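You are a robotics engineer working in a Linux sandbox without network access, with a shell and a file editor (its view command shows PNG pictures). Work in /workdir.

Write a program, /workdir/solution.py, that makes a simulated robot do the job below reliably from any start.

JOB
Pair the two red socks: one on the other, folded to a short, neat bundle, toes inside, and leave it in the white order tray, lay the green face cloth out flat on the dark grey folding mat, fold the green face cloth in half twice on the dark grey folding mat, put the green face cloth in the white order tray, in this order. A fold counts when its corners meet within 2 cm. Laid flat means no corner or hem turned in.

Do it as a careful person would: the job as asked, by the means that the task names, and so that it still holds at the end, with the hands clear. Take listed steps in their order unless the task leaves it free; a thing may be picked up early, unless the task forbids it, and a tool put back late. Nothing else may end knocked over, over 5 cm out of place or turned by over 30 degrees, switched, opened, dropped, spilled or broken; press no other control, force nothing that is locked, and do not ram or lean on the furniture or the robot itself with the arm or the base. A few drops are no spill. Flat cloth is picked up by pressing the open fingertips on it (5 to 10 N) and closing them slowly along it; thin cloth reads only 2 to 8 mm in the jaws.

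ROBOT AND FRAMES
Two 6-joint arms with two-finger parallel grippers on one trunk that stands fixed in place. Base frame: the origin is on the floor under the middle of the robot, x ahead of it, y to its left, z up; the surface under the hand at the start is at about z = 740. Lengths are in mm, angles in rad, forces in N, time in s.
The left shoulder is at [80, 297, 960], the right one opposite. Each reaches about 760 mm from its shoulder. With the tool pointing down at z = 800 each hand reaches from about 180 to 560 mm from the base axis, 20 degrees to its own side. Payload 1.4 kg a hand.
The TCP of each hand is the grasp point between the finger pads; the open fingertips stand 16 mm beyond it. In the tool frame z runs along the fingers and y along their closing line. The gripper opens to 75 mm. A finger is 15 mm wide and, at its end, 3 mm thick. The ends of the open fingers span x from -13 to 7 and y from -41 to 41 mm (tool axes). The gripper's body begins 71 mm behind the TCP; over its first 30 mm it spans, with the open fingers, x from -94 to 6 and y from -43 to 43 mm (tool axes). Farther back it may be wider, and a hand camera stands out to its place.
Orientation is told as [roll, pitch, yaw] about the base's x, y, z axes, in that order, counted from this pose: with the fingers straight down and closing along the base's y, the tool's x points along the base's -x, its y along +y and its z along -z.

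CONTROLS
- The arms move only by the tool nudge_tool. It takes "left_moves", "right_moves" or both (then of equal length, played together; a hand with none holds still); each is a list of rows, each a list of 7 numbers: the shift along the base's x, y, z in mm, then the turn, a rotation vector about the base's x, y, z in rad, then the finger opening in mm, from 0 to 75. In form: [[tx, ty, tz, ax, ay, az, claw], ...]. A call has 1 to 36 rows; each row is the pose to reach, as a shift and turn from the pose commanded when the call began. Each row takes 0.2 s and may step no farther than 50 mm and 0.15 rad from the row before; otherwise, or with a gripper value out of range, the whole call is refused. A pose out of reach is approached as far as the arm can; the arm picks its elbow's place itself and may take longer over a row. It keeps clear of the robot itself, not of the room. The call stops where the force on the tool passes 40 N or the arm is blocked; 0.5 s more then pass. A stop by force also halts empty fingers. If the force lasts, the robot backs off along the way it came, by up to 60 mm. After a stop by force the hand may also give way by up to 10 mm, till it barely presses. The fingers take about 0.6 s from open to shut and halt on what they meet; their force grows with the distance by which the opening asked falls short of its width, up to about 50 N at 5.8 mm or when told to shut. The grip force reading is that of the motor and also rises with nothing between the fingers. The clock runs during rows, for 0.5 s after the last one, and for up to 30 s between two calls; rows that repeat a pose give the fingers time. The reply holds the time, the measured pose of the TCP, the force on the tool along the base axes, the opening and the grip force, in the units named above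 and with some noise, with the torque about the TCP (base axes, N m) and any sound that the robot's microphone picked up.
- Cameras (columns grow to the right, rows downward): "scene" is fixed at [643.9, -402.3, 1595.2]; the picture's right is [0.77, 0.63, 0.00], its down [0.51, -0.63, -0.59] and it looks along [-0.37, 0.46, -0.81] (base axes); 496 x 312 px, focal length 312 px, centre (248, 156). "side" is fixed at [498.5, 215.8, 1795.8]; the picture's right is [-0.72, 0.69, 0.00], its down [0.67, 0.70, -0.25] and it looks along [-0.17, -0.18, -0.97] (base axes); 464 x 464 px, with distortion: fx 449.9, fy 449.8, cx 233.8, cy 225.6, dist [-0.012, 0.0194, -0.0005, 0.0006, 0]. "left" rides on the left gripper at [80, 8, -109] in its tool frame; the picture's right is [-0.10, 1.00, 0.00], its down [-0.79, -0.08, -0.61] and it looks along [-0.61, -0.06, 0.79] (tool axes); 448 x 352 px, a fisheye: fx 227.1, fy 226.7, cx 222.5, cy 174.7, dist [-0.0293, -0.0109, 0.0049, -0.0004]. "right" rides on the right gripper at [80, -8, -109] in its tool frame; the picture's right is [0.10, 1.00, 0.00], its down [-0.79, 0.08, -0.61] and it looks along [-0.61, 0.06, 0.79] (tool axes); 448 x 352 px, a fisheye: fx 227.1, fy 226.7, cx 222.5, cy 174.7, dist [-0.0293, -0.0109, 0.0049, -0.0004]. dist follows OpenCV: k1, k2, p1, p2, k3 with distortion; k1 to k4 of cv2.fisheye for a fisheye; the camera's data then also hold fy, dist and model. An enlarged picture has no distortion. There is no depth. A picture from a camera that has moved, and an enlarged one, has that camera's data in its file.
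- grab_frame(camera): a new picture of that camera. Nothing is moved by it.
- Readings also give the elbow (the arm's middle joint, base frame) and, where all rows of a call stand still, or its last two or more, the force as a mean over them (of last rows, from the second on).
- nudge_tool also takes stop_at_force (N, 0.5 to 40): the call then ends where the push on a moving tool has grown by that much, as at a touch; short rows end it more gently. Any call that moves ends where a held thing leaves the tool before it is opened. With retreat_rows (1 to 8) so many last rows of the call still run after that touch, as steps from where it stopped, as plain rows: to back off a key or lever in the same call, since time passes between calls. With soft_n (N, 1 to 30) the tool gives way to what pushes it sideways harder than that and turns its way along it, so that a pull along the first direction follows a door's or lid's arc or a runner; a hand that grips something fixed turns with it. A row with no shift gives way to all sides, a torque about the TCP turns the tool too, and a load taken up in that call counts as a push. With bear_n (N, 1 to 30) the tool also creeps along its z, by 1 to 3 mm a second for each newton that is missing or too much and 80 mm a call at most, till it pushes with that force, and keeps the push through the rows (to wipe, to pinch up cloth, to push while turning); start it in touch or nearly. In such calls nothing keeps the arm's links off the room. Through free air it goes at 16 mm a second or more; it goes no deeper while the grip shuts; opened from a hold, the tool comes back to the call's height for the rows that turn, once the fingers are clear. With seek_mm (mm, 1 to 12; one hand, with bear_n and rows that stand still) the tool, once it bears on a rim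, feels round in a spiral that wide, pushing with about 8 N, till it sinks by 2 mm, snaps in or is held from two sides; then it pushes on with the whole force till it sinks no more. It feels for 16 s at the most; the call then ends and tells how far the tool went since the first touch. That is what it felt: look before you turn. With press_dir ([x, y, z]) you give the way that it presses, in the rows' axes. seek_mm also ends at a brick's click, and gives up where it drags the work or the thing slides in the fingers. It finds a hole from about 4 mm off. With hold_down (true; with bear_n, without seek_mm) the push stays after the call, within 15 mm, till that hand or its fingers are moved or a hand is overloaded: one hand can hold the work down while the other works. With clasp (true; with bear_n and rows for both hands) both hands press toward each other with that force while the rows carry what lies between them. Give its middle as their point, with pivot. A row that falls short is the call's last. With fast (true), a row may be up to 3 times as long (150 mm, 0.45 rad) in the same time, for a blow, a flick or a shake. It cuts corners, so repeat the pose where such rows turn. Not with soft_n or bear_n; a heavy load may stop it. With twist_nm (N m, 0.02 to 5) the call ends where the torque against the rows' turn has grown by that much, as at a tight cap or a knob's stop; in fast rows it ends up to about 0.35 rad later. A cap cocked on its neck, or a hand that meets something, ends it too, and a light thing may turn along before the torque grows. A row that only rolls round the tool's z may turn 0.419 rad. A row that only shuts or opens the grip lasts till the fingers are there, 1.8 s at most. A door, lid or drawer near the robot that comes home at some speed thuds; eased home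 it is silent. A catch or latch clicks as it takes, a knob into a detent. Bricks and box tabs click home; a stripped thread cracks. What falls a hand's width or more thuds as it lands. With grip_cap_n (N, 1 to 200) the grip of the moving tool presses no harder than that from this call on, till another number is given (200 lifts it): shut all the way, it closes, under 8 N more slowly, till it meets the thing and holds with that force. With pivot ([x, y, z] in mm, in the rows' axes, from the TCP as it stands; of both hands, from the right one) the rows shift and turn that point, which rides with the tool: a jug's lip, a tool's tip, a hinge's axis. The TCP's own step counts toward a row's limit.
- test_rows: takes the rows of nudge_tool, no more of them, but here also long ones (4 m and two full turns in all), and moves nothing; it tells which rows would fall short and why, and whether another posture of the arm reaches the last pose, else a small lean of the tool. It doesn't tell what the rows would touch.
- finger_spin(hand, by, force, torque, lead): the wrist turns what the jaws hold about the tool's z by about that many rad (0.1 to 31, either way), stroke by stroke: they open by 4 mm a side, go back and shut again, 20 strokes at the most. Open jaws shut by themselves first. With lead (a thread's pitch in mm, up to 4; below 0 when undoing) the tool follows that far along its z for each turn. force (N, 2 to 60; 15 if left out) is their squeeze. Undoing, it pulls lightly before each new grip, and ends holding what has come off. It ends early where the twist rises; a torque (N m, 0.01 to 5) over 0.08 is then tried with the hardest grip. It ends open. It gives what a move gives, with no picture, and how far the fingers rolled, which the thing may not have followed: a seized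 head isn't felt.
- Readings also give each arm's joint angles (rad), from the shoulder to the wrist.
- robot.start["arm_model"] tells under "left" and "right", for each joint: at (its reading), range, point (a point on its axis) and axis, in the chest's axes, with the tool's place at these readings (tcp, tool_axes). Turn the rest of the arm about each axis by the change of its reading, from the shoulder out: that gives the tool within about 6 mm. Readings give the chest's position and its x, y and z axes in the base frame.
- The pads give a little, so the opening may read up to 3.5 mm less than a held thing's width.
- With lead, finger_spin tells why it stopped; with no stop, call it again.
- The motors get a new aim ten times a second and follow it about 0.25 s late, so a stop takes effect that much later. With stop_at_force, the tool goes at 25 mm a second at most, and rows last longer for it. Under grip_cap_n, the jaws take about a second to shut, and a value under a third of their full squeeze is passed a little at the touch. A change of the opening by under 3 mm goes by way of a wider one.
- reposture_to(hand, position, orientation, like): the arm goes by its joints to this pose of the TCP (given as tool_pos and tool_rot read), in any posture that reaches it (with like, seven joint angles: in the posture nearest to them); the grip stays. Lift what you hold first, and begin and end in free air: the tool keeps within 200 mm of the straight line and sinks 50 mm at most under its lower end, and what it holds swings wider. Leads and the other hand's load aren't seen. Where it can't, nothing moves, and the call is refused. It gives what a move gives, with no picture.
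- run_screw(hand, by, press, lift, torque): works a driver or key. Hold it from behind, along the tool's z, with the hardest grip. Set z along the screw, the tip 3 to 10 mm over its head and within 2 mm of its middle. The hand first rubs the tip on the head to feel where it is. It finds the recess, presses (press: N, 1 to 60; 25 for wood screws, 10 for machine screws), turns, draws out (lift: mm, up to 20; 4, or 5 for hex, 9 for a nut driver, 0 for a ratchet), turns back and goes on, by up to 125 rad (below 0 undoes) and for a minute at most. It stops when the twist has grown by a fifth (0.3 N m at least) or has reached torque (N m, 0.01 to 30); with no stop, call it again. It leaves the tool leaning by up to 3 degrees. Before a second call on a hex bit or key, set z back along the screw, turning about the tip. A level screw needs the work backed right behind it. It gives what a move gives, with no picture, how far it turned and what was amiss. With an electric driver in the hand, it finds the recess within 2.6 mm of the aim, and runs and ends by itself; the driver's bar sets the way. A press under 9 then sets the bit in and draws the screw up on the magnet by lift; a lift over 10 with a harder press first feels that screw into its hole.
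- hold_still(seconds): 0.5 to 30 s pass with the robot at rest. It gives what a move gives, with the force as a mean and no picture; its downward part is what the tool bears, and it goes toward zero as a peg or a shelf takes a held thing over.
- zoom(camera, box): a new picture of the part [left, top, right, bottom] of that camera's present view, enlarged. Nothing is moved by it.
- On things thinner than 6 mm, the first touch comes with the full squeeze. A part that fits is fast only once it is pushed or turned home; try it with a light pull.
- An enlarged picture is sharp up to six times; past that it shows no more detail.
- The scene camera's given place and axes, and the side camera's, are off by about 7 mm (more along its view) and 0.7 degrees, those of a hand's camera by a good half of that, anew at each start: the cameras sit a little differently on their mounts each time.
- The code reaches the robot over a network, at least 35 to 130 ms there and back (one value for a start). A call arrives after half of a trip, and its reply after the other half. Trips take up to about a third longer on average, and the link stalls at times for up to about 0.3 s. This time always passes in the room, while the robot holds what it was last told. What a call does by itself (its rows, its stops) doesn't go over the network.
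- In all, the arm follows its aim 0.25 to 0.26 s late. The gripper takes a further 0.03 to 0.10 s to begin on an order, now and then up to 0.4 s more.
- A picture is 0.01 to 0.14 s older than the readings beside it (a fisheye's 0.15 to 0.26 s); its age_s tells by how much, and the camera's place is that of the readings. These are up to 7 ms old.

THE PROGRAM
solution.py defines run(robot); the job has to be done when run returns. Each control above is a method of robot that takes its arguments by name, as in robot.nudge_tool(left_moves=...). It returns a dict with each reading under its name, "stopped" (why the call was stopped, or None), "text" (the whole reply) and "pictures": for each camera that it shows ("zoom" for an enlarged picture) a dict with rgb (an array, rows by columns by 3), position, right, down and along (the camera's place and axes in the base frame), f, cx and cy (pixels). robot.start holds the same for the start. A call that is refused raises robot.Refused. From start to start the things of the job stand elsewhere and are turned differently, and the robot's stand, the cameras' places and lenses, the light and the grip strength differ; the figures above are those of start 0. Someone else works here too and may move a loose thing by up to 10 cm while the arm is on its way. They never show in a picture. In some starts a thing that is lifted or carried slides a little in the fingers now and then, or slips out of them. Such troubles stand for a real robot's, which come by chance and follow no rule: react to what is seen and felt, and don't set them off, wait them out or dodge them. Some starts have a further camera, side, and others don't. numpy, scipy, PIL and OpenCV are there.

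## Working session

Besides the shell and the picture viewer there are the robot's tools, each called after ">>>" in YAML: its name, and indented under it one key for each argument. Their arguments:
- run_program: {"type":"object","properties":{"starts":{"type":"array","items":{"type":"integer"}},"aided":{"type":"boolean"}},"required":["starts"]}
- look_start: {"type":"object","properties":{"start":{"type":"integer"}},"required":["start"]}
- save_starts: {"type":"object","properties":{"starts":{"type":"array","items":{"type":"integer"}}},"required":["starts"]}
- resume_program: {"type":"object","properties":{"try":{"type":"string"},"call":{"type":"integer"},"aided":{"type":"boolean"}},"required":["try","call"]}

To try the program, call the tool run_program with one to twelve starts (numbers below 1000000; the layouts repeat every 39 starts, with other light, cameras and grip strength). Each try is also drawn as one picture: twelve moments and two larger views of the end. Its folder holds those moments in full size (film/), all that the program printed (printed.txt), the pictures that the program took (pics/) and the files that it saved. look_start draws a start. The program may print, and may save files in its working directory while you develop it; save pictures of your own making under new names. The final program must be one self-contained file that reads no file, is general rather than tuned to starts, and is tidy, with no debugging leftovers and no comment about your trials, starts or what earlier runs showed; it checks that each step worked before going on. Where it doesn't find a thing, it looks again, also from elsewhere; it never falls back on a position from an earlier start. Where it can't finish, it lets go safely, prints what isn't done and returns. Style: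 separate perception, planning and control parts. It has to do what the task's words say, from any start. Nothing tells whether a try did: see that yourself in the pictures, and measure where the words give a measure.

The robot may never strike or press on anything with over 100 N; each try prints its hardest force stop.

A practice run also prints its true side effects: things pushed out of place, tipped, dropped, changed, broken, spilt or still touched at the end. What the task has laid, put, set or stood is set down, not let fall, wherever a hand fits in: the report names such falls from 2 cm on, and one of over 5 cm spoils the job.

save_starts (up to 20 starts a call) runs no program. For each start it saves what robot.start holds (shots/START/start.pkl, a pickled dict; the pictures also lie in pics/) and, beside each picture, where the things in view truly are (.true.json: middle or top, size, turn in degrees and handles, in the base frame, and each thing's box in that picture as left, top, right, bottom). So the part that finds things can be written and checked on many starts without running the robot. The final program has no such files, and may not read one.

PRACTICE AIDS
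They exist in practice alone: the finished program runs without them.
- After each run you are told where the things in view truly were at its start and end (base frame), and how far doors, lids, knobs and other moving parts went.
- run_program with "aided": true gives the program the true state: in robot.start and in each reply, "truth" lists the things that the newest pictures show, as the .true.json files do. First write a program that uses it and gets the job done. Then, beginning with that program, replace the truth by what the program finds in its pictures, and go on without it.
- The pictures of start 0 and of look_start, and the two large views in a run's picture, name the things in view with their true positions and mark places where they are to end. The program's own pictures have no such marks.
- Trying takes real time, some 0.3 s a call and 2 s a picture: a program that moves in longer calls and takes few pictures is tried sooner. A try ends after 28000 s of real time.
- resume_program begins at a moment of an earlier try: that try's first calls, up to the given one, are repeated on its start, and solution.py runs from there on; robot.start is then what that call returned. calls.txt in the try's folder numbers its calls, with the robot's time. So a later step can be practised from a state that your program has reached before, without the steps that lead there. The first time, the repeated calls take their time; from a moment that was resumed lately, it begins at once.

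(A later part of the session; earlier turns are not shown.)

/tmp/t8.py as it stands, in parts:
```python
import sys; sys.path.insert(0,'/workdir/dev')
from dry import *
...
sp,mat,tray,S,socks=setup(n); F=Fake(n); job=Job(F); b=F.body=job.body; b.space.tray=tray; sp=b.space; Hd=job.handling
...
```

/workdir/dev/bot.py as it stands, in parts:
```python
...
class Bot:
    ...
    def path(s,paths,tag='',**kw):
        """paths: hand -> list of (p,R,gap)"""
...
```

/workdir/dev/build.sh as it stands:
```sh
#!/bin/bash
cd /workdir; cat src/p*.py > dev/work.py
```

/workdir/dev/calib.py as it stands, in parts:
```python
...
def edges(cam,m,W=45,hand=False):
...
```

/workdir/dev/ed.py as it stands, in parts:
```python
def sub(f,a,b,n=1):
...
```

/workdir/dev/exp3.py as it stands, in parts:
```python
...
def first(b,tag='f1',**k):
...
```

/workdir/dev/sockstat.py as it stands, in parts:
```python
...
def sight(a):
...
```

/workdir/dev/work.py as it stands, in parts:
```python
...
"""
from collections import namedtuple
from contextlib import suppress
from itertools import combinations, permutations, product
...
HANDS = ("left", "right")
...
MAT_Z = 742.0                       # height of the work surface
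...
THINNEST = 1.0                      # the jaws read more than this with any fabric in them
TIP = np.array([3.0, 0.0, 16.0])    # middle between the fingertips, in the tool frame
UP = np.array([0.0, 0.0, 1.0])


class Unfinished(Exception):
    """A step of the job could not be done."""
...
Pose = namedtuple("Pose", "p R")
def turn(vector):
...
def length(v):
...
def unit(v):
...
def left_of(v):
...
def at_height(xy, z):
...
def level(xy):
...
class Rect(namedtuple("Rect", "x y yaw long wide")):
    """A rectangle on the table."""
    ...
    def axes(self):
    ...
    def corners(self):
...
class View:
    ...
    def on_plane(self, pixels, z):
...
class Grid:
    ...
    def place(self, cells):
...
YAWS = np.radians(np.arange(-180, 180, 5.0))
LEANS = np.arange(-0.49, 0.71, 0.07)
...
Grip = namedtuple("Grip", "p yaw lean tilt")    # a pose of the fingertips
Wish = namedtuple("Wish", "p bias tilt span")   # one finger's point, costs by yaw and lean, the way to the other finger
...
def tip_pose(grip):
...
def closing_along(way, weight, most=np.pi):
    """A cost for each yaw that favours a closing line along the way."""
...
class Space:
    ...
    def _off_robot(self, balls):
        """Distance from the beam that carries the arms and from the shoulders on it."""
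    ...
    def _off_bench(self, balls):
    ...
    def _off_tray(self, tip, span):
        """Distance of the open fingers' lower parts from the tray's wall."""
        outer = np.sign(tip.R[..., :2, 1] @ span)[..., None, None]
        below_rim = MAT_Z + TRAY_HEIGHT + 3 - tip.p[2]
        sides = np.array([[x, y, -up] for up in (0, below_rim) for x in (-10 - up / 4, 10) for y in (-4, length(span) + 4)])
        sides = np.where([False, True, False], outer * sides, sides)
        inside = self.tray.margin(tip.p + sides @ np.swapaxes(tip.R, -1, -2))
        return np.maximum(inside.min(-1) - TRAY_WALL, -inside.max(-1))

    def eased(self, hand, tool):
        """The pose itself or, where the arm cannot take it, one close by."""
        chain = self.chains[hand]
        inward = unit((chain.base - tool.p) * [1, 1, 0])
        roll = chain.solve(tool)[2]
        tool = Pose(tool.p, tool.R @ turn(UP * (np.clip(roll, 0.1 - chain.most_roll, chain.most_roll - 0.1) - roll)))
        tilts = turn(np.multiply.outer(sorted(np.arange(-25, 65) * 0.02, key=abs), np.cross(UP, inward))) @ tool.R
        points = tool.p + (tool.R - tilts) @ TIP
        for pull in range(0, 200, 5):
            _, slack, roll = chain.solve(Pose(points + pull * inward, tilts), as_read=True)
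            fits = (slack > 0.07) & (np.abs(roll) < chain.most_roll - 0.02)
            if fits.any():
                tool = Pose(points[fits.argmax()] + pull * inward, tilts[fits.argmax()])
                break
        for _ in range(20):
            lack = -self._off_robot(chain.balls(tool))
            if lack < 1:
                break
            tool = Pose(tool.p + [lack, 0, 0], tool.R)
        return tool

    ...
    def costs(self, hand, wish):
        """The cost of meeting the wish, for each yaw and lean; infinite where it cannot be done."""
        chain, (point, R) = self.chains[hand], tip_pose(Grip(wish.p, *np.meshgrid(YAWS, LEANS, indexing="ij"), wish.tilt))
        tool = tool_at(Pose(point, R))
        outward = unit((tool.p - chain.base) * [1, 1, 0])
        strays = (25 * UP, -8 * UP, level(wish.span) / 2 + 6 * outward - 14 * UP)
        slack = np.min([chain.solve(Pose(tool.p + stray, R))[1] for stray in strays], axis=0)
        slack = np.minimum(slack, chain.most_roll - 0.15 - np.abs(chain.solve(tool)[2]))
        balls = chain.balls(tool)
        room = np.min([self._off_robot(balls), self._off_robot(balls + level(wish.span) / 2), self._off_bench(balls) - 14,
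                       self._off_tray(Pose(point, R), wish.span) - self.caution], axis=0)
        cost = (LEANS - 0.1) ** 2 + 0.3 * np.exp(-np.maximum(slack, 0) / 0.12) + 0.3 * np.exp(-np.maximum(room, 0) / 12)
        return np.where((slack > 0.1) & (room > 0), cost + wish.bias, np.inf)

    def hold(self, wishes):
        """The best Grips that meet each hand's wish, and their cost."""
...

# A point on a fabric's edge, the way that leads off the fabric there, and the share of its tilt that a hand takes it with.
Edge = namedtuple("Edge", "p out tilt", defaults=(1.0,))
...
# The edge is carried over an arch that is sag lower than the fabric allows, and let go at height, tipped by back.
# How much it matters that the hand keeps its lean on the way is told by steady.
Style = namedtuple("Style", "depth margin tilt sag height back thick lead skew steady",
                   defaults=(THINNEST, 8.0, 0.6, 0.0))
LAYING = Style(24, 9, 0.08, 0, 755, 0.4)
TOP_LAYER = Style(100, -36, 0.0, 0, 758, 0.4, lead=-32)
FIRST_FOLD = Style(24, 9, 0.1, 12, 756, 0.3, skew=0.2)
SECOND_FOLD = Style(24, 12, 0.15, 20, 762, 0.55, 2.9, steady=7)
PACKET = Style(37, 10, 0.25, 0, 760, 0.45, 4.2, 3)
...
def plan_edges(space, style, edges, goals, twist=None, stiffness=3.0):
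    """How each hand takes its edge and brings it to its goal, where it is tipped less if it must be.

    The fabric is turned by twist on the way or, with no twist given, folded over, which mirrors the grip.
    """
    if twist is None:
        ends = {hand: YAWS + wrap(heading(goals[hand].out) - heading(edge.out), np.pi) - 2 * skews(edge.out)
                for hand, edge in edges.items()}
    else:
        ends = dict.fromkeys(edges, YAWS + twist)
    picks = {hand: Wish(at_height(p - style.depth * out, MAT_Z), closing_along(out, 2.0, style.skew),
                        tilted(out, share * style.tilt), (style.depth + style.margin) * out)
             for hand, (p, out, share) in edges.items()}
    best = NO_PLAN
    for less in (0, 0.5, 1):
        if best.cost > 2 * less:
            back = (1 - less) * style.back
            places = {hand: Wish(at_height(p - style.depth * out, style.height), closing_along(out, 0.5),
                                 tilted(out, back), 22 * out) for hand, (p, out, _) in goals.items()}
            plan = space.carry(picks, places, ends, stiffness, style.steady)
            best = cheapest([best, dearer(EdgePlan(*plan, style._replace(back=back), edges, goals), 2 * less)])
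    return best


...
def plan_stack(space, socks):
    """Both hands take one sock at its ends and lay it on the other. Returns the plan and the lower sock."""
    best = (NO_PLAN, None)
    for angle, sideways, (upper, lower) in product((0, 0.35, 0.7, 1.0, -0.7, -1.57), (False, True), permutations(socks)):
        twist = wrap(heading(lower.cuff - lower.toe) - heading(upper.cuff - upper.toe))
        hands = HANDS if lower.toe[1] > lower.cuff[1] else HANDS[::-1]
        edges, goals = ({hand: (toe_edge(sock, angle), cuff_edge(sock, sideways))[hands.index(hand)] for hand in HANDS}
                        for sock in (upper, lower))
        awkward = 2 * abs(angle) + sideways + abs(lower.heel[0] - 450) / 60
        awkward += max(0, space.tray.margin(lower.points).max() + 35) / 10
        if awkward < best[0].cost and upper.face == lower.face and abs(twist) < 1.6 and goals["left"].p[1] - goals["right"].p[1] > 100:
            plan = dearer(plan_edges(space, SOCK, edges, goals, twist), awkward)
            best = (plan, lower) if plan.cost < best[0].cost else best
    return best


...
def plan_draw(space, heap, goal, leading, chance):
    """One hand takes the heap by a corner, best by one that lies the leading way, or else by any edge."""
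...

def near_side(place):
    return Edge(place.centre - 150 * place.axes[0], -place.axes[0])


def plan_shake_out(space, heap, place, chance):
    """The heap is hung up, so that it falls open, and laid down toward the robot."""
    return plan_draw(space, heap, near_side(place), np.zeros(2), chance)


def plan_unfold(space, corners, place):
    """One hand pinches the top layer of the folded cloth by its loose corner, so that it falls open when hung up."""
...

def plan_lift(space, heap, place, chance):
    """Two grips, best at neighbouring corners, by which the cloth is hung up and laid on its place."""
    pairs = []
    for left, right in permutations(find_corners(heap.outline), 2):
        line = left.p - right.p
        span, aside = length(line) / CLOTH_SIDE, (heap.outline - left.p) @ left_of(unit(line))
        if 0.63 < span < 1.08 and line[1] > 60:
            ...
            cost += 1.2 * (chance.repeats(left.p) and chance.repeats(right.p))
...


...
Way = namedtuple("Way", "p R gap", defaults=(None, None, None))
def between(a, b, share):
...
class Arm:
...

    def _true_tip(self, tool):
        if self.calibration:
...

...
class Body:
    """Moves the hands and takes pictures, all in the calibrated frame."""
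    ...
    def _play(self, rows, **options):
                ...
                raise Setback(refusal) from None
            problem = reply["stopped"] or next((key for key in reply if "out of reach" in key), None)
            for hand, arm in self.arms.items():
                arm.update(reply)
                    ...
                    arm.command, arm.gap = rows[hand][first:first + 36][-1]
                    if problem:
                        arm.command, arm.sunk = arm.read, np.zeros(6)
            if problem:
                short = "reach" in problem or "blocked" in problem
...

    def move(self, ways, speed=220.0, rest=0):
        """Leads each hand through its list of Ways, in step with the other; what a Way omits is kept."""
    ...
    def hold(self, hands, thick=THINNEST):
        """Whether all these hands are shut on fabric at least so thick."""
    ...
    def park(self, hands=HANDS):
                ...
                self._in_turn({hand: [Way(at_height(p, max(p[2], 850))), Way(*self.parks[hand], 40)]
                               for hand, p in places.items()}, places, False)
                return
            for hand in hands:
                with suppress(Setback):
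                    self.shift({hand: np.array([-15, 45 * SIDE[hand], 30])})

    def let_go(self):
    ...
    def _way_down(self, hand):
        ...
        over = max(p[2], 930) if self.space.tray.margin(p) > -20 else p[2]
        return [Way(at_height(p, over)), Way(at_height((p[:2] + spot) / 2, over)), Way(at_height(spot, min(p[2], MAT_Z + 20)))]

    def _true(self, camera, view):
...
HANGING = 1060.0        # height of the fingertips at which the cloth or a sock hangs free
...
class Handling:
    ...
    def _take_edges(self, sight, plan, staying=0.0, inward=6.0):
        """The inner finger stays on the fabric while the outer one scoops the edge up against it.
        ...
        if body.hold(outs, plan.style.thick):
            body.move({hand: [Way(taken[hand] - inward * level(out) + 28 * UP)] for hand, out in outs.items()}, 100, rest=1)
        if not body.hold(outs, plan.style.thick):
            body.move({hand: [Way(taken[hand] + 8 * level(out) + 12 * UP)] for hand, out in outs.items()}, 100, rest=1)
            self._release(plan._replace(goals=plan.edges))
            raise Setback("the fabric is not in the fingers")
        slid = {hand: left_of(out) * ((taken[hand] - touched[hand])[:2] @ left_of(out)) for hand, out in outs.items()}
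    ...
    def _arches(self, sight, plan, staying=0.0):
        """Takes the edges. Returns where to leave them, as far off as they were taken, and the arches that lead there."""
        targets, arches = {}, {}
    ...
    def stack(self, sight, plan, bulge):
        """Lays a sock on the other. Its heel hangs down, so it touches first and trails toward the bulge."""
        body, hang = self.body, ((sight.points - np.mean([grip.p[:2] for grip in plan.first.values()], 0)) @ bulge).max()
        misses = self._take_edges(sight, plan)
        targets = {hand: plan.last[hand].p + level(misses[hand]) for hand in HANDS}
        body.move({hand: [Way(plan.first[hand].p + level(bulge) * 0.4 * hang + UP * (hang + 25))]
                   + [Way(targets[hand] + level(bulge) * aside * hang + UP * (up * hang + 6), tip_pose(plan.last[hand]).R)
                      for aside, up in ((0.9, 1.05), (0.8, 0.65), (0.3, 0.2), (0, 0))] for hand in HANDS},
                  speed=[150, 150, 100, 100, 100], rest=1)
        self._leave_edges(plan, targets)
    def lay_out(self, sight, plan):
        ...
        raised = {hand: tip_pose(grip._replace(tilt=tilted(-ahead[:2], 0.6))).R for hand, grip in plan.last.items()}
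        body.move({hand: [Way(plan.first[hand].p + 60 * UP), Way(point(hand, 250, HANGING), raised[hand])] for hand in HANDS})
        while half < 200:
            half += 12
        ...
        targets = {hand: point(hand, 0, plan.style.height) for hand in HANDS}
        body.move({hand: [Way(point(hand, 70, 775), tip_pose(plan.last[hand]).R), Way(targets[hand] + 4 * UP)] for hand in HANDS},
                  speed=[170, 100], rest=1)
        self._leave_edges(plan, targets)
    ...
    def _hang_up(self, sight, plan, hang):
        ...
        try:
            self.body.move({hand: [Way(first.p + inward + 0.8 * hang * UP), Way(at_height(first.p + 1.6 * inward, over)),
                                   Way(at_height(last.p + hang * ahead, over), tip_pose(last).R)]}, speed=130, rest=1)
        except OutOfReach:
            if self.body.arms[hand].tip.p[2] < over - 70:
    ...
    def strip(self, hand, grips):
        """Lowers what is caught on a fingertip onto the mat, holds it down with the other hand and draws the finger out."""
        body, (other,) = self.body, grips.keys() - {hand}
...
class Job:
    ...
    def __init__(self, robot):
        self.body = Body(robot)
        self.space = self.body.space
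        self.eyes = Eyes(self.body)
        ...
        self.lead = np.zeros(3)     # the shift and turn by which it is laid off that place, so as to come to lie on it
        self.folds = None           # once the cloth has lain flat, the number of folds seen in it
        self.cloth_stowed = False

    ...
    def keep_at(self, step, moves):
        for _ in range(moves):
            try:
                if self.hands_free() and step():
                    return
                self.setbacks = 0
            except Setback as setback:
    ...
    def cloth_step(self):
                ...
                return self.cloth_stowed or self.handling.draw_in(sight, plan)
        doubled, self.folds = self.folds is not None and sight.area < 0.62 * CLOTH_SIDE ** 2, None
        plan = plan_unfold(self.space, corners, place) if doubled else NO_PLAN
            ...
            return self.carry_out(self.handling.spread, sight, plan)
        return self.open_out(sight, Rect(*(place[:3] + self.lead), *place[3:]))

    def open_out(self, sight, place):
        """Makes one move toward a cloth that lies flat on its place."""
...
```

```bash
cd /workdir; grep -h -o "== DO [a-z_0-9]*" runs/056*/log.txt | sort | uniq -c; for d in runs/05[2-6]*; do grep -h "DO f2\|DO second\|DO fold2" $d/log.txt 2>/dev/null | cut -c1-110 | sed "s|^|$(basename $d) |" ; done; cat dev/ed.py; grep -n "out of reach" runs/05[3-6]*/log.txt | cut -c1-200 | head -20
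```

```text
     11 == DO cuff
     11 == DO drag
      2 == DO draw_in
      9 == DO f1
      5 == DO f2
     23 == DO lay_out
     12 == DO stack
     11 == DO stow
     13 == DO toe
053_start1096 == DO f2 0.7 r[341.  178.8]y20l36>[352.1 -52.8]y-15 edges r[340.1 200.8]>[350.9 -82.7]
053_start1098 == DO f2 0.7 l[346.5 197.3]y0l4>[343.7 -41.4]y-5 edges l[346.7 219.3]>[343.4 -61.4]
053_start1101 == DO f2 0.8 l[376.1 183.1]y10l8>[377.1 -57. ]y-10 edges l[375.8 205.1]>[380.5 -77.9]
053_start1107 == DO f2 0.9 r[335.2 199.5]y25l40>[358.9 -36.9]y-10 edges r[333.1 221.4]>[359.9 -66.8]
053_start1112 == DO f2 0.1 r[331.9  34. ]y0l8>[ 332.6 -203.8]y0 edges r[332.1  56. ]>[ 329.4 -228.8]
053_start1116 == DO f2 0.4 r[319.   88.8]y-5l12>[ 309.9 -147.3]y0 edges r[319.9 110.8]>[ 308.  -174.3]
053_start1116 == DO f2 0.1 r[339.3  71.6]y0l12>[ 344.4 -162.5]y0 edges r[339.   93.6]>[ 343.8 -189.5]
053_start1120 == DO f2 0.5 r[381.3 137.4]y10l36>[380.5 -95. ]y-10 edges r[381.5 159.4]>[ 379.3 -125. ]
053_start1120 == DO f2 0.6 r[388.5 138.6]y10l40>[389.3 -96.3]y-10 edges r[388.5 160.6]>[ 388.3 -126.3]
053_start1120 == DO f2 0.8 r[396.7 146.9]y15l40>[388.4 -84.8]y-15 edges r[397.6 168.9]>[ 386.6 -111.8]
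053_start1121 == DO f2 0.1 r[348.3  44.6]y0l8>[ 363.4 -195.3]y5 edges r[347.3  66.6]>[ 360.4 -221.2]
053_start1124 == DO f2 2.6 l[334.5 197.5]y-30l-24>[337.8 -42.8]y25 edges l[334.2 219.5]>[337.  -68.8]
053_start1129 == DO f2 0.3 r[388.6  93.3]y5l24>[ 387.6 -140.1]y-5 edges r[388.9 115.3]>[ 384.3 -168.1]
053_start1130 == DO f2 0.4 l[329.9 248.1]y0l4>[330.1   8.7]y0 edges l[329.8 270.1]>[331.2 -18.3]
054_start1172 == DO f2 0.3 r[357.3  90.1]y0l24>[ 339.4 -165.7]y-5 edges r[358.4 112.1]>[ 338.3 -187.7]
054_start1178 == DO f2 0.1 r[378.8  67.9]y0l20>[ 374.7 -184.7]y0 edges r[378.7  89.9]>[ 374.8 -206.7]
054_start1180 == DO f2 0.2 r[357.8  87.7]y5l20>[ 359.1 -167.7]y0 edges r[357.3 109.7]>[ 359.7 -189.7]
054_start1186 == DO f2 0.3 r[337.4  93.9]y10l20>[ 363.3 -156.2]y5 edges r[334.7 115.7]>[ 366.  -178.1]
054_start1188 == DO f2 0.6 r[390.  138.7]y10l36>[ 375.4 -115.4]y-15 edges r[390.9 160.7]>[ 374.5 -137.4]
054_start1193 == DO f2 0.5 r[346.4 141.5]y5l36>[ 328.1 -114.8]y-10 edges r[347.6 163.4]>[ 326.9 -136.8]
054_start1196 == DO f2 1.2 r[329.2 208.1]y25l40>[333.1 -45.4]y-20 edges r[328.4 230.1]>[333.9 -67.3]
054_start1203 == DO f2 0.9 r[358.  197.1]y25l40>[369.7 -58.9]y-15 edges r[356.6 219.1]>[371.2 -80.9]
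055_start1290 == DO f2 0.9 r[336.8 193.4]y20l40>[341.2 -53.4]y-15 edges r[336.2 217.4]>[341.8 -77.4]
055_start1299 == DO f2 0.6 l[378.8 229.7]y5l8>[382.9 -14.3]y-5 edges l[378.2 253.7]>[383.5 -38.3]
055_start1308 == DO f2 0.0 r[325.5  30. ]y0l4>[ 321.6 -215. ]y0 edges r[325.6  54. ]>[ 321.4 -239. ]
055_start1319 == DO f2 1.0 r[337.3 188.8]y20l40>[332.4 -59.7]y-20 edges r[337.6 212.8]>[332.1 -83.7]
056_start1330 == DO f2 0.9 r[345.7 171.2]y15l36>[356.8 -73.1]y-5 edges r[344.4 195.1]>[358.1 -97.1]
056_start1331 == DO f2 0.9 r[378.5 145.5]y15l36>[379.3 -99.6]y-10 edges r[378.3 169.5]>[ 379.5 -123.6]
056_start1332 == DO f2 0.9 l[352.7 196.2]y10l20>[357.2 -51.4]y-10 edges l[352.1 220.2]>[357.8 -75.4]
056_start1335 == DO f2 1.0 l[374.4 196.4]y10l24>[383.5 -50.5]y-10 edges l[373.3 220.4]>[384.6 -74.4]
056_start1358 == DO f2 1.1 r[335.3 178.5]y20l36>[345.4 -66.7]y-10 edges r[334.1 202.5]>[346.5 -90.7]
def sub(f,a,b,n=1):
    s=open(f).read(); assert s.count(a)>=1,(f,a); open(f,'w').write(s.replace(a,b) if n==0 else s.replace(a,b,n))
def between(f,a,b,new):
    s=open(f).read(); i=s.index(a); j=s.index(b,i) if b else len(s); open(f,'w').write(s[:i]+new+s[j:])
H,K,S,L,Y,P,C,J=('/workdir/src/'+n+'.py' for n in 'p0_head p1_calib p2_socks p3_cloth p3_eyes p4_plan p5_control p6_job'.split())
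runs/053_start1095/log.txt:205:#218 [379|1571] nudge  L2 [235.6 -50.2 745.6] Fz=6.9 g=29.3/0 !left hand out of reach, : row 2 (row 2: the arm would meet the robot's body; short by 3.0 mm and 0.0 rad)
runs/053_start1095/log.txt:206:SETBACK left hand out of reach, approached as far as the arm can
runs/053_start1095/log.txt:213:#227 [396|1602] nudge  L3 [217.  -30.5 758. ] Fz=0.7 g=29.6/0 !left hand out of reach, : row 2 (row 2: the arm would meet the robot's body; short by 3.0 mm and 0.0 rad)
runs/053_start1095/log.txt:214:SETBACK left hand out of reach, approached as far as the arm can
runs/053_start1095/log.txt:222:#237 [416|1632] nudge  L2 [224.1 -43.9 754. ] Fz=2.2 g=29.8/0 !left hand out of reach, : row 2 (row 2: the arm would meet the robot's body; short by 6.0 mm and 0.0 rad)
runs/053_start1095/log.txt:223:SETBACK left hand out of reach, approached as far as the arm can
runs/053_start1095/log.txt:231:#247 [434|1664] nudge  L1 [223.1 -43.6 756.6] Fz=2.2 g=28.9/0 !left hand out of reach, : row 1 (row 1: the arm would meet the robot's body; short by 9.0 mm and 0.0 rad)
runs/053_start1095/log.txt:232:SETBACK left hand out of reach, approached as far as the arm can
runs/053_start1095/log.txt:240:#257 [453|1693] nudge  L2 [221.6 -44.3 756.9] Fz=2.2 g=29.5/0 !left hand out of reach, : row 2 (row 2: the arm would meet the robot's body; short by 8.0 mm and 0.0 rad)
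runs/053_start1095/log.txt:241:SETBACK left hand out of reach, approached as far as the arm can
runs/053_start1095/log.txt:249:#267 [472|1722] nudge  L1 [224.  -44.  755.5] Fz=2.8 g=29.4/0 !left hand out of reach, : row 1 (row 1: the arm would meet the robot's body; short by 6.0 mm and 0.0 rad)
runs/053_start1095/log.txt:250:SETBACK left hand out of reach, approached as far as the arm can
runs/053_start1095/log.txt:258:#277 [492|1752] nudge  L2 [221.7 -45.6 755.9] Fz=1.3 g=29.4/0 !left hand out of reach, : row 2 (row 2: the arm would meet the robot's body; short by 9.0 mm and 0.0 rad)
runs/053_start1095/log.txt:259:SETBACK left hand out of reach, approached as far as the arm can
runs/053_start1095/log.txt:267:#287 [510|1778] nudge  L1 [221.5 -41.2 754.7] Fz=2.4 g=29.0/0 !left hand out of reach, : row 1 (row 1: the arm would meet the robot's body; short by 7.0 mm and 0.0 rad)
runs/053_start1095/log.txt:268:SETBACK left hand out of reach, approached as far as the arm can
runs/053_start1095/log.txt:276:#297 [529|1807] nudge  L2 [223.9 -46.2 755.6] Fz=2.3 g=29.4/0 !left hand out of reach, : row 2 (row 2: the arm would meet the robot's body; short by 7.0 mm and 0.0 rad)
runs/053_start1095/log.txt:277:SETBACK left hand out of reach, approached as far as the arm can
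runs/053_start1095/log.txt:285:#307 [548|1831] nudge  L1 [221.4 -43.2 757.1] Fz=3.1 g=29.5/0 !left hand out of reach, : row 1 (row 1: the arm would meet the robot's body; short by 10.0 mm and 0.0 rad)
runs/053_start1095/log.txt:286:SETBACK left hand out of reach, approached as far as the arm can
```

```bash
cd /workdir; cat src/p3_cloth.py src/p3_eyes.py; awk 'length>120 {print FILENAME": "FNR": "length}' src/*.py
```

```text
# ======================================================================================
# Perception: the face cloth
# ======================================================================================

Corner = namedtuple("Corner", "p inward angle score")


def evenly(outline, step=1.0):
    """A closed outline, smoothed a little and sampled at equal steps."""
    points = ndimage.gaussian_filter1d(outline, 1.2, axis=0, mode="wrap")
    points = np.vstack([points, points[:1]])
    along = np.r_[0, np.cumsum(length(np.diff(points, axis=0)))]
    return np.stack([np.interp(np.arange(0, along[-1], step), along, values) for values in points.T], -1)


def find_corners(outline):
    """The outline's outward bends, each scored by how much it looks like a corner of the cloth."""
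    def bend(reach):
        return wrap(heading(np.roll(outline, -reach, 0) - outline) - heading(outline - np.roll(outline, reach, 0)))

    sharp = bend(8) + bend(18)
    corners = []
    for peak in np.nonzero((sharp == ndimage.maximum_filter1d(sharp, 25, mode="wrap")) & (sharp > 0.9))[0]:
        lines, runs = [], []
        for sign in (-1, 1):
            side = outline[(peak + sign * np.arange(4, 150)) % len(outline)]
            way = np.linalg.svd(side[:24] - side[:24].mean(0))[2][0]
            way = way * np.sign(way @ (side[23] - side[0]))
            astray = np.abs((side - side[:24].mean(0)) @ left_of(way)) > 1.5 + 0.08 * np.arange(len(side))
            lines.append((side[:24].mean(0), way))
            runs.append(astray.argmax() if astray.any() else len(side))
        (a, way_a), (b, way_b) = lines
        angle = np.arccos(np.clip(way_a @ way_b, -1, 1))
        point, blunt = outline[peak], 10.0
        if 0.3 < angle < 2.6:
            crossing = a + way_a * np.linalg.solve(np.c_[way_a, -way_b], b - a)[0]
            blunt = length(crossing - point)
            point = crossing if blunt < 6 else point
        score = np.exp(-((angle - np.pi / 2) / 0.4) ** 2 - (max(blunt - 2.5, 0) / 3) ** 2)
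        corners.append(Corner(point, unit(way_a + way_b), angle, score * np.prod(1 - np.exp(-np.array(runs) / 35))))
    return corners


class Sight:
    """One thing as a picture shows it, mapped onto the plane that it lies in."""

    def __init__(self, grid, top, mask, z, colour):
        self.grid, self.top, self.mask, self.z, self.colour = grid, top, ndimage.binary_fill_holes(mask), z, colour
        self.alike = (self.mask | colour(top)).astype(np.float32)
        self.outline = evenly(grid.outline(self.mask))
        self.points = grid.xy[self.mask]
        self.centre = self.points.mean(0)
        self.area = len(self.points) * grid.cell ** 2

    def covers(self, xy):
        """Whether the thing, or another of its colour, covers the points."""
        columns, rows = np.moveaxis(self.grid.cells(xy), -1, 0)
        return ndimage.map_coordinates(self.alike, [rows, columns], order=1)

    def rim(self, way):
        """The point of the outline that lies the given way from the centre."""
        return self.outline[(unit(self.outline - self.centre) @ way).argmax()]

    def shade(self):
        """Brightness against its surroundings within the thing, as a log ratio; creases show dark."""
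        inside = cv2.erode(self.mask.astype(np.uint8), np.ones((7, 7))).astype(np.float32)
        light = np.log(colours(self.top, 1.0)[2])
        around = cv2.GaussianBlur(light * inside, (0, 0), 14) / (cv2.GaussianBlur(inside, (0, 0), 14) + 1e-6)
        return (light - around) * inside


def four_corners(outline):
    """The four-sided figure that the outline's straight sides make, anticlockwise from the near right."""
    corners = Rect.around(outline).corners
    corners = np.roll(corners, -np.argmin(unit(corners - np.roll(corners, -1, 0))[:, 0]), 0)
    for _ in range(2):
        ends = []
        for a, b in zip(corners, np.roll(corners, -1, 0)):
            way = unit(b - a)
            along, aside = (outline - a) @ way, (outline - a) @ left_of(way)
            side = (np.abs(aside) < 25) & (along > 15) & (along < length(b - a) - 15)
            if side.sum() < 10:
                return corners
            slope, offset = np.polyfit(along[side], aside[side], 1)
            ends.append((a + offset * left_of(way), way + slope * left_of(way)))
        corners = np.array([p + u * np.linalg.solve(np.c_[u, -v], q - p)[0]
                            for (p, u), (q, v) in zip(ends, ends[-1:] + ends[:-1])])
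    return corners


def is_folded(sight, corners, folds, slack=0.0):
    """Whether the cloth lies smooth, in the shape that it has after so many true folds."""
    sides = length(corners - np.roll(corners, -1, 0))
    cut_off = cKDTree(sight.outline).query(corners)[0].max()
    if folds == 0:
        return sides.min() > 265 and np.ptp(sides) < 13 and cut_off < 10 and (sight.shade() < -0.08).sum() < 900
    deep, wide = sides[::2], sides[1::2]
    if folds == 1:
        return 128 < deep.min() and deep.max() < 146 and 265 < wide.min() and wide.max() < 303 and cut_off < 14
    return 134 - slack < sides.min() and sides.max() < 165 and deep.max() < 152 + 1.6 * slack and cut_off < 15 + slack


def drift(view, sight, point, beyond=np.zeros(2), reach=27):
    """How far from the sight a hand's picture shows the thing around a point, and the share that still differs.

    If a way is given, only what lies that way beyond the point counts, and farther out.
    """
    radius = 85 + 20 * length(beyond)
    grid = Grid(point[:2] - radius, point[:2] + radius, 1.5)
    top = grid.warp(view, sight.z)
    seen = sight.colour(top)
    known = (length(grid.xy - point[:2]) < radius) & (view.pixels(at_height(grid.xy, sight.z))[..., 1] < 150)
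    known &= (top.max(2) > 0) & ((grid.xy - point[:2]) @ beyond > -10)
    xy, seen = grid.xy[known], seen[known]

    def differs(shift):
        return np.abs(sight.covers(xy - shift) - seen).mean()

    best = np.zeros(2)
    for step in (reach / 3, reach / 9, reach / 27):
        best = min((best + step * np.array(s) for s in product(range(-2, 3), repeat=2)),
                   key=lambda shift: differs(shift) + 4e-5 * shift @ shift)
    return best, differs(best)


# ======================================================================================
# Perception: looking for things
# ======================================================================================

LOOKOUTS = (("left", (270, 60, 1030)), ("right", (270, -220, 1030)), ("left", (270, 340, 1030)))


def box_points(low, high, height=0.0):
    return np.array(list(product((low[0], high[0]), (low[1], high[1]), (MAT_Z, MAT_Z + height))))


class Eyes:
    """Finds things on the bench: with the fixed cameras and, failing that, with a raised hand's camera."""

    def __init__(self, body):
        self.body = body
        self.doubted = False

    def _views(self):
        for camera in self.body.fixed:
            yield camera, self.body.picture(camera)
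        for hand, place in LOOKOUTS:
            with suppress(Setback):
                self.body.move({hand: [Way(place, tool_axes(0.0, 0.25))]}, rest=4)
            view = self.body.picture(hand)
            self.body.park([hand])
            yield hand, view

    def calibrate(self):
        """Finds the mat and measures the cameras' and the hands' errors against it."""
        body, shots = self.body, []
        mat = next(filter(None, (find_mat(view) for _, view in self._views())), None)
        if mat is None:
            raise Unfinished("the folding mat was not found")
        for camera in body.fixed:
            view = body.raw_close_up(camera, box_points(mat.corners.min(0) - 30, mat.corners.max(0) + 30))
            shots.append(Shot(camera, view))
        for ahead, aside, z, yaw, lean in ((-70, 150, 930, -0.3, 0.2), (-70, 160, 825, -0.8, 0.0),
                                           (-40, 130, 825, 0.5, 0.1), (90, 140, 830, -0.3, 0.5)):
            ways = {}
            for hand, arm in body.arms.items():
                reach = mat.centre + [ahead, aside * SIDE[hand]] - arm.chain.base[:2]
                place = arm.chain.base[:2] + unit(reach) * min(length(reach), 460 + 200 * lean)
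                ways[hand] = [Way(at_height(place, z), tool_axes(yaw * SIDE[hand], lean))]
            with suppress(Setback):
                body.move(ways, rest=4)
            for hand, arm in body.arms.items():
                view = body.raw_picture(hand)
                tips = find_fingertips(view, arm.read, arm.opening)
                shots.append(Shot(hand, view, arm.read, arm.jacobian, tips, arm.opening))
        calibration = Calibration(body.plain, body.space.chains, mat)
        calibration.fit(shots)
        body.use(calibration)
        body.park()

    def mat(self):
        """Looks for the mat again, in case it has been moved; it lies bare."""
        seen = find_mat(self.body.picture(self.body.fixed[0]))
        if seen and length(seen.centre - self.body.calibration.mat.centre) > 20:
            self.body.calibration.mat = seen

    def tray(self):
        """Finds the tray; the hands are empty."""
        for _, view in self._views():
            tray = find_tray(view, self.body.space.tray)
            if tray:
                self.body.space.tray = tray
                return tray
        raise Unfinished("the order tray was not found")

    def tray_shift(self):
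        """How far the tray has been moved since it was last seen; the hands may be at work."""
        last = self.body.space.tray
        tray = find_tray(self.body.picture(self.body.fixed[0]), last)
        if tray is None or length(tray.centre - last.centre) < 12:
            return np.zeros(3)
        self.body.space.tray = tray
        return level(tray.centre - last.centre)

    def find(self, colour, name, z):
        """The Sights of the things of a colour, largest first, mapped at the height z."""
        coarse = Grid(BENCH.low, BENCH.xy[-1, -1], 3.0)
        for camera, view in self._views():
            found = parts(colour(coarse.warp(view, z)), 400)
            if found:
                points = coarse.xy[np.any(found, 0)]
                low, high = points.min(0) - 25, points.max(0) + 25
                if camera not in HANDS:
                    view = self.body.close_up(camera, box_points(low, high, 15))
                grid = Grid(low, high, 1.0)
                top = grid.warp(view, z)
                found = parts(opened(colour(top), 3), 3000)
                if found:
                    return [Sight(grid, top, mask, z, colour) for mask in found]
        raise Unfinished(f"{name} could not be found")

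    def from_above(self, sight):
        """The same thing as a hand's camera shows it from above, where nothing hides or distorts its outline."""
        body, (hand, pose) = self.body, self.body.space.lookout(sight.outline)
        grid = Grid(sight.outline.min(0) - 30, sight.outline.max(0) + 30, 1.0)
        body.move({hand: [Way(at_height(pose.p, max(pose.p[2], 920)), pose.R), Way(*pose)]}, speed=240, rest=3)
        wide = body.picture(hand)
        close = body.close_up(hand, at_height(sight.outline + 22 * unit(sight.outline - sight.centre), MAT_Z), wide)
        body.park([hand])
        top = grid.warp(squared_up(close, wide, body.calibration.mat), sight.z)
        found = parts(opened(sight.colour(top), 3), 0.5 * sight.area)
        if not found:
            raise Setback("the fabric is not where it was")
        return Sight(grid, top, found[0], sight.z, sight.colour)

    def _fabric_at_fingers(self, hand):
        arm, view = self.body.arms[hand], self.body.picture(hand)
        fabric = red_mask(view.rgb) | green_mask(view.rgb)
        fingers = arm.tip.p + np.outer([-0.5, 0.5], arm.opening * arm.tip.R[:, 1])
        below = fingers[:, None] + list(product((-8, 0, 8), (-8, 0, 8), range(-60, -19, 10)))
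        return (view.sample(fabric, below) > 0.5).mean(1).max() > 0.3

    def snagged(self, hand):
        """Whether fabric hangs on a fingertip of the parked hand: it shows there also with the hand turned."""
        if not self._fabric_at_fingers(hand):
            return False
        R = self.body.parks[hand].R
        self.body.move({hand: [Way(R=turn(1.3 * SIDE[hand] * UP) @ R)]}, rest=6)
        found = self._fabric_at_fingers(hand)
        self.body.move({hand: [Way(R=R)]})
        return found

    def aim(self, sight, hand, point, onward):
        """How far off a hand that brings an edge that way sees the fabric around its goal, where that is plain."""
        shift, differs = drift(self.body.picture(hand), sight, point, onward)
        return level(shift) * (differs < 0.07 and length(shift) < 30)

    def recheck(self, sight, grips):
        """The grips, corrected by what each hovering hand sees. A thing that has been moved is looked for anew."""
        drifts = {hand: drift(self.body.picture(hand), sight, grip.p) for hand, grip in grips.items()}
        self.doubted = not self.doubted and any(differs > 0.12 or length(shift) > 22 for shift, differs in drifts.values())
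        if self.doubted:
            raise Setback("the fabric is not where it was")
        return {hand: grips[hand]._replace(p=grips[hand].p + level(shift) * (differs < 0.07))
                for hand, (shift, differs) in drifts.items()}
src/p1_calib.py: 137: 121
src/p2_socks.py: 57: 140
src/p3_eyes.py: 138: 123
src/p4_plan.py: 89: 124
src/p4_plan.py: 123: 122
src/p4_plan.py: 130: 122
src/p4_plan.py: 200: 123
src/p4_plan.py: 294: 121
src/p4_plan.py: 301: 135
src/p5_control.py: 233: 127
src/p6_job.py: 37: 124
src/p6_job.py: 60: 122
src/p6_job.py: 96: 121
src/p6_job.py: 100: 122
src/p6_job.py: 120: 126
src/p6_job.py: 131: 130
src/p6_job.py: 154: 121
src/p6_job.py: 183: 124
```

```bash
cd /workdir; for d in runs/05[3-6]*; do awk -v n=$(basename $d) '/== DO f2/{s=$0; f=1; next} f&&/== ABOVE/{split(s,a," edges"); print n, substr(a[1],10), "|", $3,$4,$5,$6,$7,$8; f=0}' $d/log.txt; done; ls runs/056_start1335 | head -40; sed -n 130,140p src/p1_calib.py; sed -n 52,60p src/p2_socks.py
```

```text
053_start1096 0.7 r[341.  178.8]y20l36>[352.1 -52.8]y-15 | 153 140 138 157 t8 d1693
053_start1098 0.7 l[346.5 197.3]y0l4>[343.7 -41.4]y-5 | 145 138 143 152 t12 d1676
053_start1101 0.8 l[376.1 183.1]y10l8>[377.1 -57. ]y-10 | 137 141 141 151 t7 d1619
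053_start1107 0.9 r[335.2 199.5]y25l40>[358.9 -36.9]y-10 | 155 143 141 158 t10 d1502
053_start1112 0.1 r[331.9  34. ]y0l8>[ 332.6 -203.8]y0 | 149 142 144 153 t9 d1608
053_start1116 0.4 r[319.   88.8]y-5l12>[ 309.9 -147.3]y0 | 146 293 141 285 t6 d117
053_start1116 0.1 r[339.3  71.6]y0l12>[ 344.4 -162.5]y0 | 141 149 146 154 t6 d866
053_start1120 0.5 r[381.3 137.4]y10l36>[380.5 -95. ]y-10 | 139 141 143 155 t15 d990
053_start1120 0.6 r[388.5 138.6]y10l40>[389.3 -96.3]y-10 | 141 290 139 277 t6 d394
053_start1120 0.8 r[396.7 146.9]y15l40>[388.4 -84.8]y-15 | 136 144 150 159 t4 d1466
053_start1121 0.1 r[348.3  44.6]y0l8>[ 363.4 -195.3]y5 | 140 145 139 156 t7 d949
053_start1124 2.6 l[334.5 197.5]y-30l-24>[337.8 -42.8]y25 | 142 144 144 154 t12 d996
053_start1129 0.3 r[388.6  93.3]y5l24>[ 387.6 -140.1]y-5 | 142 142 144 154 t9 d1017
053_start1130 0.4 l[329.9 248.1]y0l4>[330.1   8.7]y0 | 147 144 147 156 t7 d1005
054_start1172 0.3 r[357.3  90.1]y0l24>[ 339.4 -165.7]y-5 | 138 299 157 279 t8 d1452
054_start1178 0.1 r[378.8  67.9]y0l20>[ 374.7 -184.7]y0 | 140 150 146 161 t10 d838
054_start1180 0.2 r[357.8  87.7]y5l20>[ 359.1 -167.7]y0 | 145 156 151 149 t8 d401
054_start1186 0.3 r[337.4  93.9]y10l20>[ 363.3 -156.2]y5 | 144 148 139 158 t7 d1118
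054_start1188 0.6 r[390.  138.7]y10l36>[ 375.4 -115.4]y-15 | 151 150 150 153 t18 d1226
054_start1193 0.5 r[346.4 141.5]y5l36>[ 328.1 -114.8]y-10 | 137 152 144 160 t6 d1312
054_start1196 1.2 r[329.2 208.1]y25l40>[333.1 -45.4]y-20 | 155 150 148 159 t10 d1995
054_start1203 0.9 r[358.  197.1]y25l40>[369.7 -58.9]y-15 | 155 152 146 155 t14 d1139
055_start1299 0.6 l[378.8 229.7]y5l8>[382.9 -14.3]y-5 | 145 144 145 156 t6 d798
055_start1308 0.0 r[325.5  30. ]y0l4>[ 321.6 -215. ]y0 | 140 146 144 154 t3 d1039
056_start1331 0.9 r[378.5 145.5]y15l36>[379.3 -99.6]y-10 | 144 144 146 157 t10 d1289
056_start1335 1.0 l[374.4 196.4]y10l24>[383.5 -50.5]y-10 | 146 148 149 158 t13 d1990
a08_187.png
a08_188.png
a09_212.png
above02.pkl
above03.pkl
above04.pkl
above05.pkl
above07.pkl
above08.pkl
above09.pkl
above10.pkl
above11.pkl
calls.txt
film
film.png
i11_tray.png
log.txt
look01.pkl
look02.pkl
look03.pkl
look04.pkl
look05.pkl
look06.pkl
look07.pkl
look08.pkl
look09.pkl
look10.pkl
look11.pkl
look12.pkl
pics
printed.txt
rec.pkl
s01_stack.png
s02_toe.png
s03_cuff.png
s04_stow.png
s04x_hang.png
s05_end.png
s06_drag.png
s07_lay_out.png
        best = max(best, near[near.sum(1).argmax()], key=np.sum)
    return best


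def edge_misses(view, edges, mat):
    """How far off the mat's edges their pixels fall, for each edge."""
    corners = mat.corners
    return [(view.on_plane(pixels, MAT_Z) - corners[number]) @ left_of(unit(corners[(number + 1) % 4] - corners[number]))
            for number, pixels in edges]


            s, middle, width = np.transpose(known)
            slope, offset = np.polyfit(s, middle, 1)
            outer, way = outer + offset * left_of(way), unit(way + slope * left_of(way))
        along = (limb - outer) @ way
        reach = np.percentile(along, 99.5)
        ends.append(((along > reach - 14).sum() if cuffward is None else way @ cuffward, outer + reach * way, way, np.median(width) + cell))
    (_, toe, toe_way, width), (_, cuff, cuff_way, _) = sorted(ends, key=lambda end: end[0])
    heel = points[np.abs(share - 0.5) < 0.03].mean(0)
    if abs(toe_way @ left_of(cuff_way)) > 0.3:
```

```bash
cd /workdir; cp -r src dev/src_056b 2>/dev/null; cat > /tmp/e1.py <<'EOF'
import sys; sys.path.insert(0,'/workdir/dev')
from ed import *
# --- commanded pose kept in step
sub(C,'''    def _true_tip(self, tool):''','''    def catch_up(self):
        """Takes the commanded pose from the readings, for when the arm has not gone where it was told."""
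        self.command = Pose(self.read.p + self.sunk[:3], turn(self.sunk[3:]) @ self.read.R)

    def _true_tip(self, tool):''')
sub(C,'''            problem = reply["stopped"] or next((key for key in reply if "out of reach" in key), None)
''','''            short_of = " ".join(key for key in reply if "out of reach" in key)
            problem = reply["stopped"] or short_of
''')
sub(C,'''                    if problem:
                        arm.command, arm.sunk = arm.read, np.zeros(6)
''','''                    if reply["stopped"]:
                        arm.sunk = np.zeros(6)
                    if reply["stopped"] or hand in short_of:
                        arm.catch_up()
''')
sub(C,'''                               for hand, p in places.items()}, places, False)
                return
''','''                               for hand, p in places.items()}, places, False)
                for arm in map(self.arms.get, hands):
                    if length(arm.read.p - arm.command.p) > 16:
                        arm.catch_up()
                return
''')
sub(C,'''        return [Way(at_height(p, over)), Way(at_height((p[:2] + spot) / 2, over)), Way(at_height(spot, min(p[2], MAT_Z + 20)))]''',
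'''        return [Way(at_height(p, over)), Way(at_height((p[:2] + spot) / 2, over)),
                Way(at_height(spot, min(p[2], MAT_Z + 20)))]''')
# --- second fold: taken upright
sub(P,'''# How much it matters that the hand keeps its lean on the way is told by steady.
Style = namedtuple("Style", "depth margin tilt sag height back thick lead skew steady",
                   defaults=(THINNEST, 8.0, 0.6, 0.0))''','''# How much it matters that the hand takes it with little lean is told by upright, and that it keeps its lean by steady.
Style = namedtuple("Style", "depth margin tilt sag height back thick lead skew upright steady",
                   defaults=(THINNEST, 8.0, 0.6, 0.0, 0.0))''')
sub(P,'2.9, steady=7)','2.9, upright=6)')
sub(P,'TOP_LAYER = Style(100, -36, 0.0, 0, 758, 0.4, lead=-32)\n','')
sub(P,'''    picks = {hand: Wish(at_height(p - style.depth * out, MAT_Z), closing_along(out, 2.0, style.skew),''',
'''    leaning = style.upright * np.maximum(np.abs(LEANS) - 0.3, 0) ** 2
    picks = {hand: Wish(at_height(p - style.depth * out, MAT_Z), closing_along(out, 2.0, style.skew) + leaning,''')
between(P,'def near_side(place):','def plan_lift(','''def plan_shake_out(space, heap, place, chance):
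    """The heap is hung up, so that it falls open, and laid down toward the robot."""
    return plan_draw(space, heap, Edge(place.centre - 150 * place.axes[0], -place.axes[0]), np.zeros(2), chance)


''')
between(J,'        doubled, self.folds = self.folds is not None','        return self.open_out(sight, Rect(','        self.folds = None\n')
# --- time guard
sub(H,'from collections import namedtuple\n','import time\nfrom collections import namedtuple\n')
sub(H,'UP = np.array([0.0, 0.0, 1.0])\n','UP = np.array([0.0, 0.0, 1.0])\nTIME_LIMIT = 6000.0                 # s; no further move is begun after this\n')
sub(J,'''        self.body = Body(robot)
        self.space''','''        self.deadline = time.monotonic() + TIME_LIMIT
        self.body = Body(robot)
        self.space''')
sub(J,'''        for _ in range(moves):
            try:
''','''        for _ in range(moves):
            if time.monotonic() > self.deadline:
                raise Unfinished("the time is up")
            try:
''')
# --- long lines
sub(K,'''    corners = mat.corners
    return [(view.on_plane(pixels, MAT_Z) - corners[number]) @ left_of(unit(corners[(number + 1) % 4] - corners[number]))
            for number, pixels in edges]''','''    corners = mat.corners
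    inward = left_of(unit(np.roll(corners, -1, 0) - corners))
    return [(view.on_plane(pixels, MAT_Z) - corners[number]) @ inward[number] for number, pixels in edges]''')
sub(S,'''        ends.append(((along > reach - 14).sum() if cuffward is None else way @ cuffward, outer + reach * way, way, np.median(width) + cell))''',
'''        like_cuff = (along > reach - 14).sum() if cuffward is None else way @ cuffward
        ends.append((like_cuff, outer + reach * way, way, np.median(width) + cell))''')
sub(Y,'''        self.doubted = not self.doubted and any(differs > 0.12 or length(shift) > 22 for shift, differs in drifts.values())''',
'''        moved = any(differs > 0.12 or length(shift) > 22 for shift, differs in drifts.values())
        self.doubted = moved and not self.doubted''')
sub(P,'''        sides = np.array([[x, y, -up] for up in (0, below_rim) for x in (-10 - up / 4, 10) for y in (-4, length(span) + 4)])''',
'''        sides = np.array([[x, y, -up] for up in (0, below_rim)
                          for x in (-10 - up / 4, 10) for y in (-4, length(span) + 4)])''')
sub(P,'''        chain, (point, R) = self.chains[hand], tip_pose(Grip(wish.p, *np.meshgrid(YAWS, LEANS, indexing="ij"), wish.tilt))''',
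'''        chain = self.chains[hand]
        point, R = tip_pose(Grip(wish.p, *np.meshgrid(YAWS, LEANS, indexing="ij"), wish.tilt))''')
sub(P,'''        room = np.min([self._off_robot(balls), self._off_robot(balls + level(wish.span) / 2), self._off_bench(balls) - 14,
                       self._off_tray(Pose(point, R), wish.span) - self.caution], axis=0)''',
'''        room = np.min([self._off_robot(balls), self._off_robot(balls + level(wish.span) / 2),
                       self._off_bench(balls) - 14, self._off_tray(Pose(point, R), wish.span) - self.caution], axis=0)''')
sub(P,'''# A point on a fabric's edge, the way that leads off the fabric there, and the share of its tilt that a hand takes it with.''',
'''# A point on a fabric's edge, the way that leads off the fabric there, and the share of the usual tilt to take it with.''')
sub(P,'''    for angle, sideways, (upper, lower) in product((0, 0.35, 0.7, 1.0, -0.7, -1.57), (False, True), permutations(socks)):''',
'''    angles = (0, 0.35, 0.7, 1.0, -0.7, -1.57)
    for angle, sideways, (upper, lower) in product(angles, (False, True), permutations(socks)):''')
sub(P,'''        if awkward < best[0].cost and upper.face == lower.face and abs(twist) < 1.6 and goals["left"].p[1] - goals["right"].p[1] > 100:''',
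'''        fitting = upper.face == lower.face and abs(twist) < 1.6 and goals["left"].p[1] - goals["right"].p[1] > 100
        if fitting and awkward < best[0].cost:''')
sub(J,'''            body.move({hand: [Way(taken[hand] - inward * level(out) + 28 * UP)] for hand, out in outs.items()}, 100, rest=1)
        if not body.hold(outs, plan.style.thick):
            body.move({hand: [Way(taken[hand] + 8 * level(out) + 12 * UP)] for hand, out in outs.items()}, 100, rest=1)''',
'''            body.move({hand: [Way(taken[hand] - inward * level(out) + 28 * UP)] for hand, out in outs.items()},
                      speed=100, rest=1)
        if not body.hold(outs, plan.style.thick):
            body.move({hand: [Way(taken[hand] + 8 * level(out) + 12 * UP)] for hand, out in outs.items()},
                      speed=100, rest=1)''')
sub(J,'''"""Takes the edges. Returns where to leave them, as far off as they were taken, and the arches that lead there."""''',
'''"""Takes the edges. Returns where to leave them, as far off as they were taken, and the arches to there."""''')
sub(J,'''        body, hang = self.body, ((sight.points - np.mean([grip.p[:2] for grip in plan.first.values()], 0)) @ bulge).max()
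        misses = self._take_edges(sight, plan)
        targets = {hand: plan.last[hand].p + level(misses[hand]) for hand in HANDS}
        body.move({hand: [Way(plan.first[hand].p + level(bulge) * 0.4 * hang + UP * (hang + 25))]
                   + [Way(targets[hand] + level(bulge) * aside * hang + UP * (up * hang + 6), tip_pose(plan.last[hand]).R)
                      for aside, up in ((0.9, 1.05), (0.8, 0.65), (0.3, 0.2), (0, 0))] for hand in HANDS},
                  speed=[150, 150, 100, 100, 100], rest=1)''',
'''        hang = ((sight.points - np.mean([grip.p[:2] for grip in plan.first.values()], 0)) @ bulge).max()
        descent = [level(bulge) * aside * hang + UP * (up * hang + 6)
                   for aside, up in ((0.9, 1.05), (0.8, 0.65), (0.3, 0.2), (0, 0))]
        misses = self._take_edges(sight, plan)
        targets = {hand: plan.last[hand].p + level(misses[hand]) for hand in HANDS}
        self.body.move({hand: [Way(plan.first[hand].p + level(bulge) * 0.4 * hang + UP * (hang + 25))]
                        + [Way(targets[hand] + step, tip_pose(plan.last[hand]).R) for step in descent]
                        for hand in HANDS}, speed=[150, 150, 100, 100, 100], rest=1)''')
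sub(J,'''        body.move({hand: [Way(plan.first[hand].p + 60 * UP), Way(point(hand, 250, HANGING), raised[hand])] for hand in HANDS})''',
'''        body.move({hand: [Way(plan.first[hand].p + 60 * UP), Way(point(hand, 250, HANGING), raised[hand])]
                   for hand in HANDS})''')
sub(J,'''Way(targets[hand] + 4 * UP)] for hand in HANDS},
                  speed=[170, 100], rest=1)''','''Way(targets[hand] + 4 * UP)]
                   for hand in HANDS}, speed=[170, 100], rest=1)''')
sub(J,'''        try:
            self.body.move({hand: [Way(first.p + inward + 0.8 * hang * UP), Way(at_height(first.p + 1.6 * inward, over)),
                                   Way(at_height(last.p + hang * ahead, over), tip_pose(last).R)]}, speed=130, rest=1)''',
'''        ways = [Way(first.p + inward + 0.8 * hang * UP), Way(at_height(first.p + 1.6 * inward, over)),
                Way(at_height(last.p + hang * ahead, over), tip_pose(last).R)]
        try:
            self.body.move({hand: ways}, speed=130, rest=1)''')
sub(J,'''"""Lowers what is caught on a fingertip onto the mat, holds it down with the other hand and draws the finger out."""''',
'''"""Lowers what is caught on a fingertip onto the mat, and draws the finger out while the other hand holds it."""''')
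EOF
python /tmp/e1.py && bash dev/build.sh && awk 'length>120 {print FILENAME": "FNR": "length}' src/*.py; python -m pyflakes dev/work.py; cat /tmp/t8.py; python dev/many.py 260 8 'runs/054*/s01_stack.png' 'runs/056*/s01_stack.png'
```

```text
import sys; sys.path.insert(0,'/workdir/dev')
from dry import *
t=time.time(); n=3
sp,mat,tray,S,socks=setup(n); F=Fake(n); job=Job(F); b=F.body=job.body; b.space.tray=tray; sp=b.space; Hd=job.handling
job.eyes.recheck=lambda s,g:g; job.eyes.tray_shift=lambda:0.; job.eyes.aim=lambda *a:np.zeros(3); b.park(); F.bad=[]
pl=Rect(400,80,0,278,278)
r=Rect(330,80,0,139,284); P=plan_second_fold(sp,r.corners); print(P.cost,P.first,P.last,time.time()-t,flush=True); Hd.fold_cloth(rectsight(r),P)
r=Rect(*(tray.centre-[80,0]),0,142,146); P=plan_unfold(sp,r.corners,pl); print(P.cost,P.first,time.time()-t,flush=True); Hd.spread(rectsight(r),P)
P=plan_folds(sp,pl.corners); print(P.cost,time.time()-t,flush=True); Hd.strip('left',plan_stripping(sp,mat)[0]); print(F.bad)
python3.13: No module named pyflakes
```

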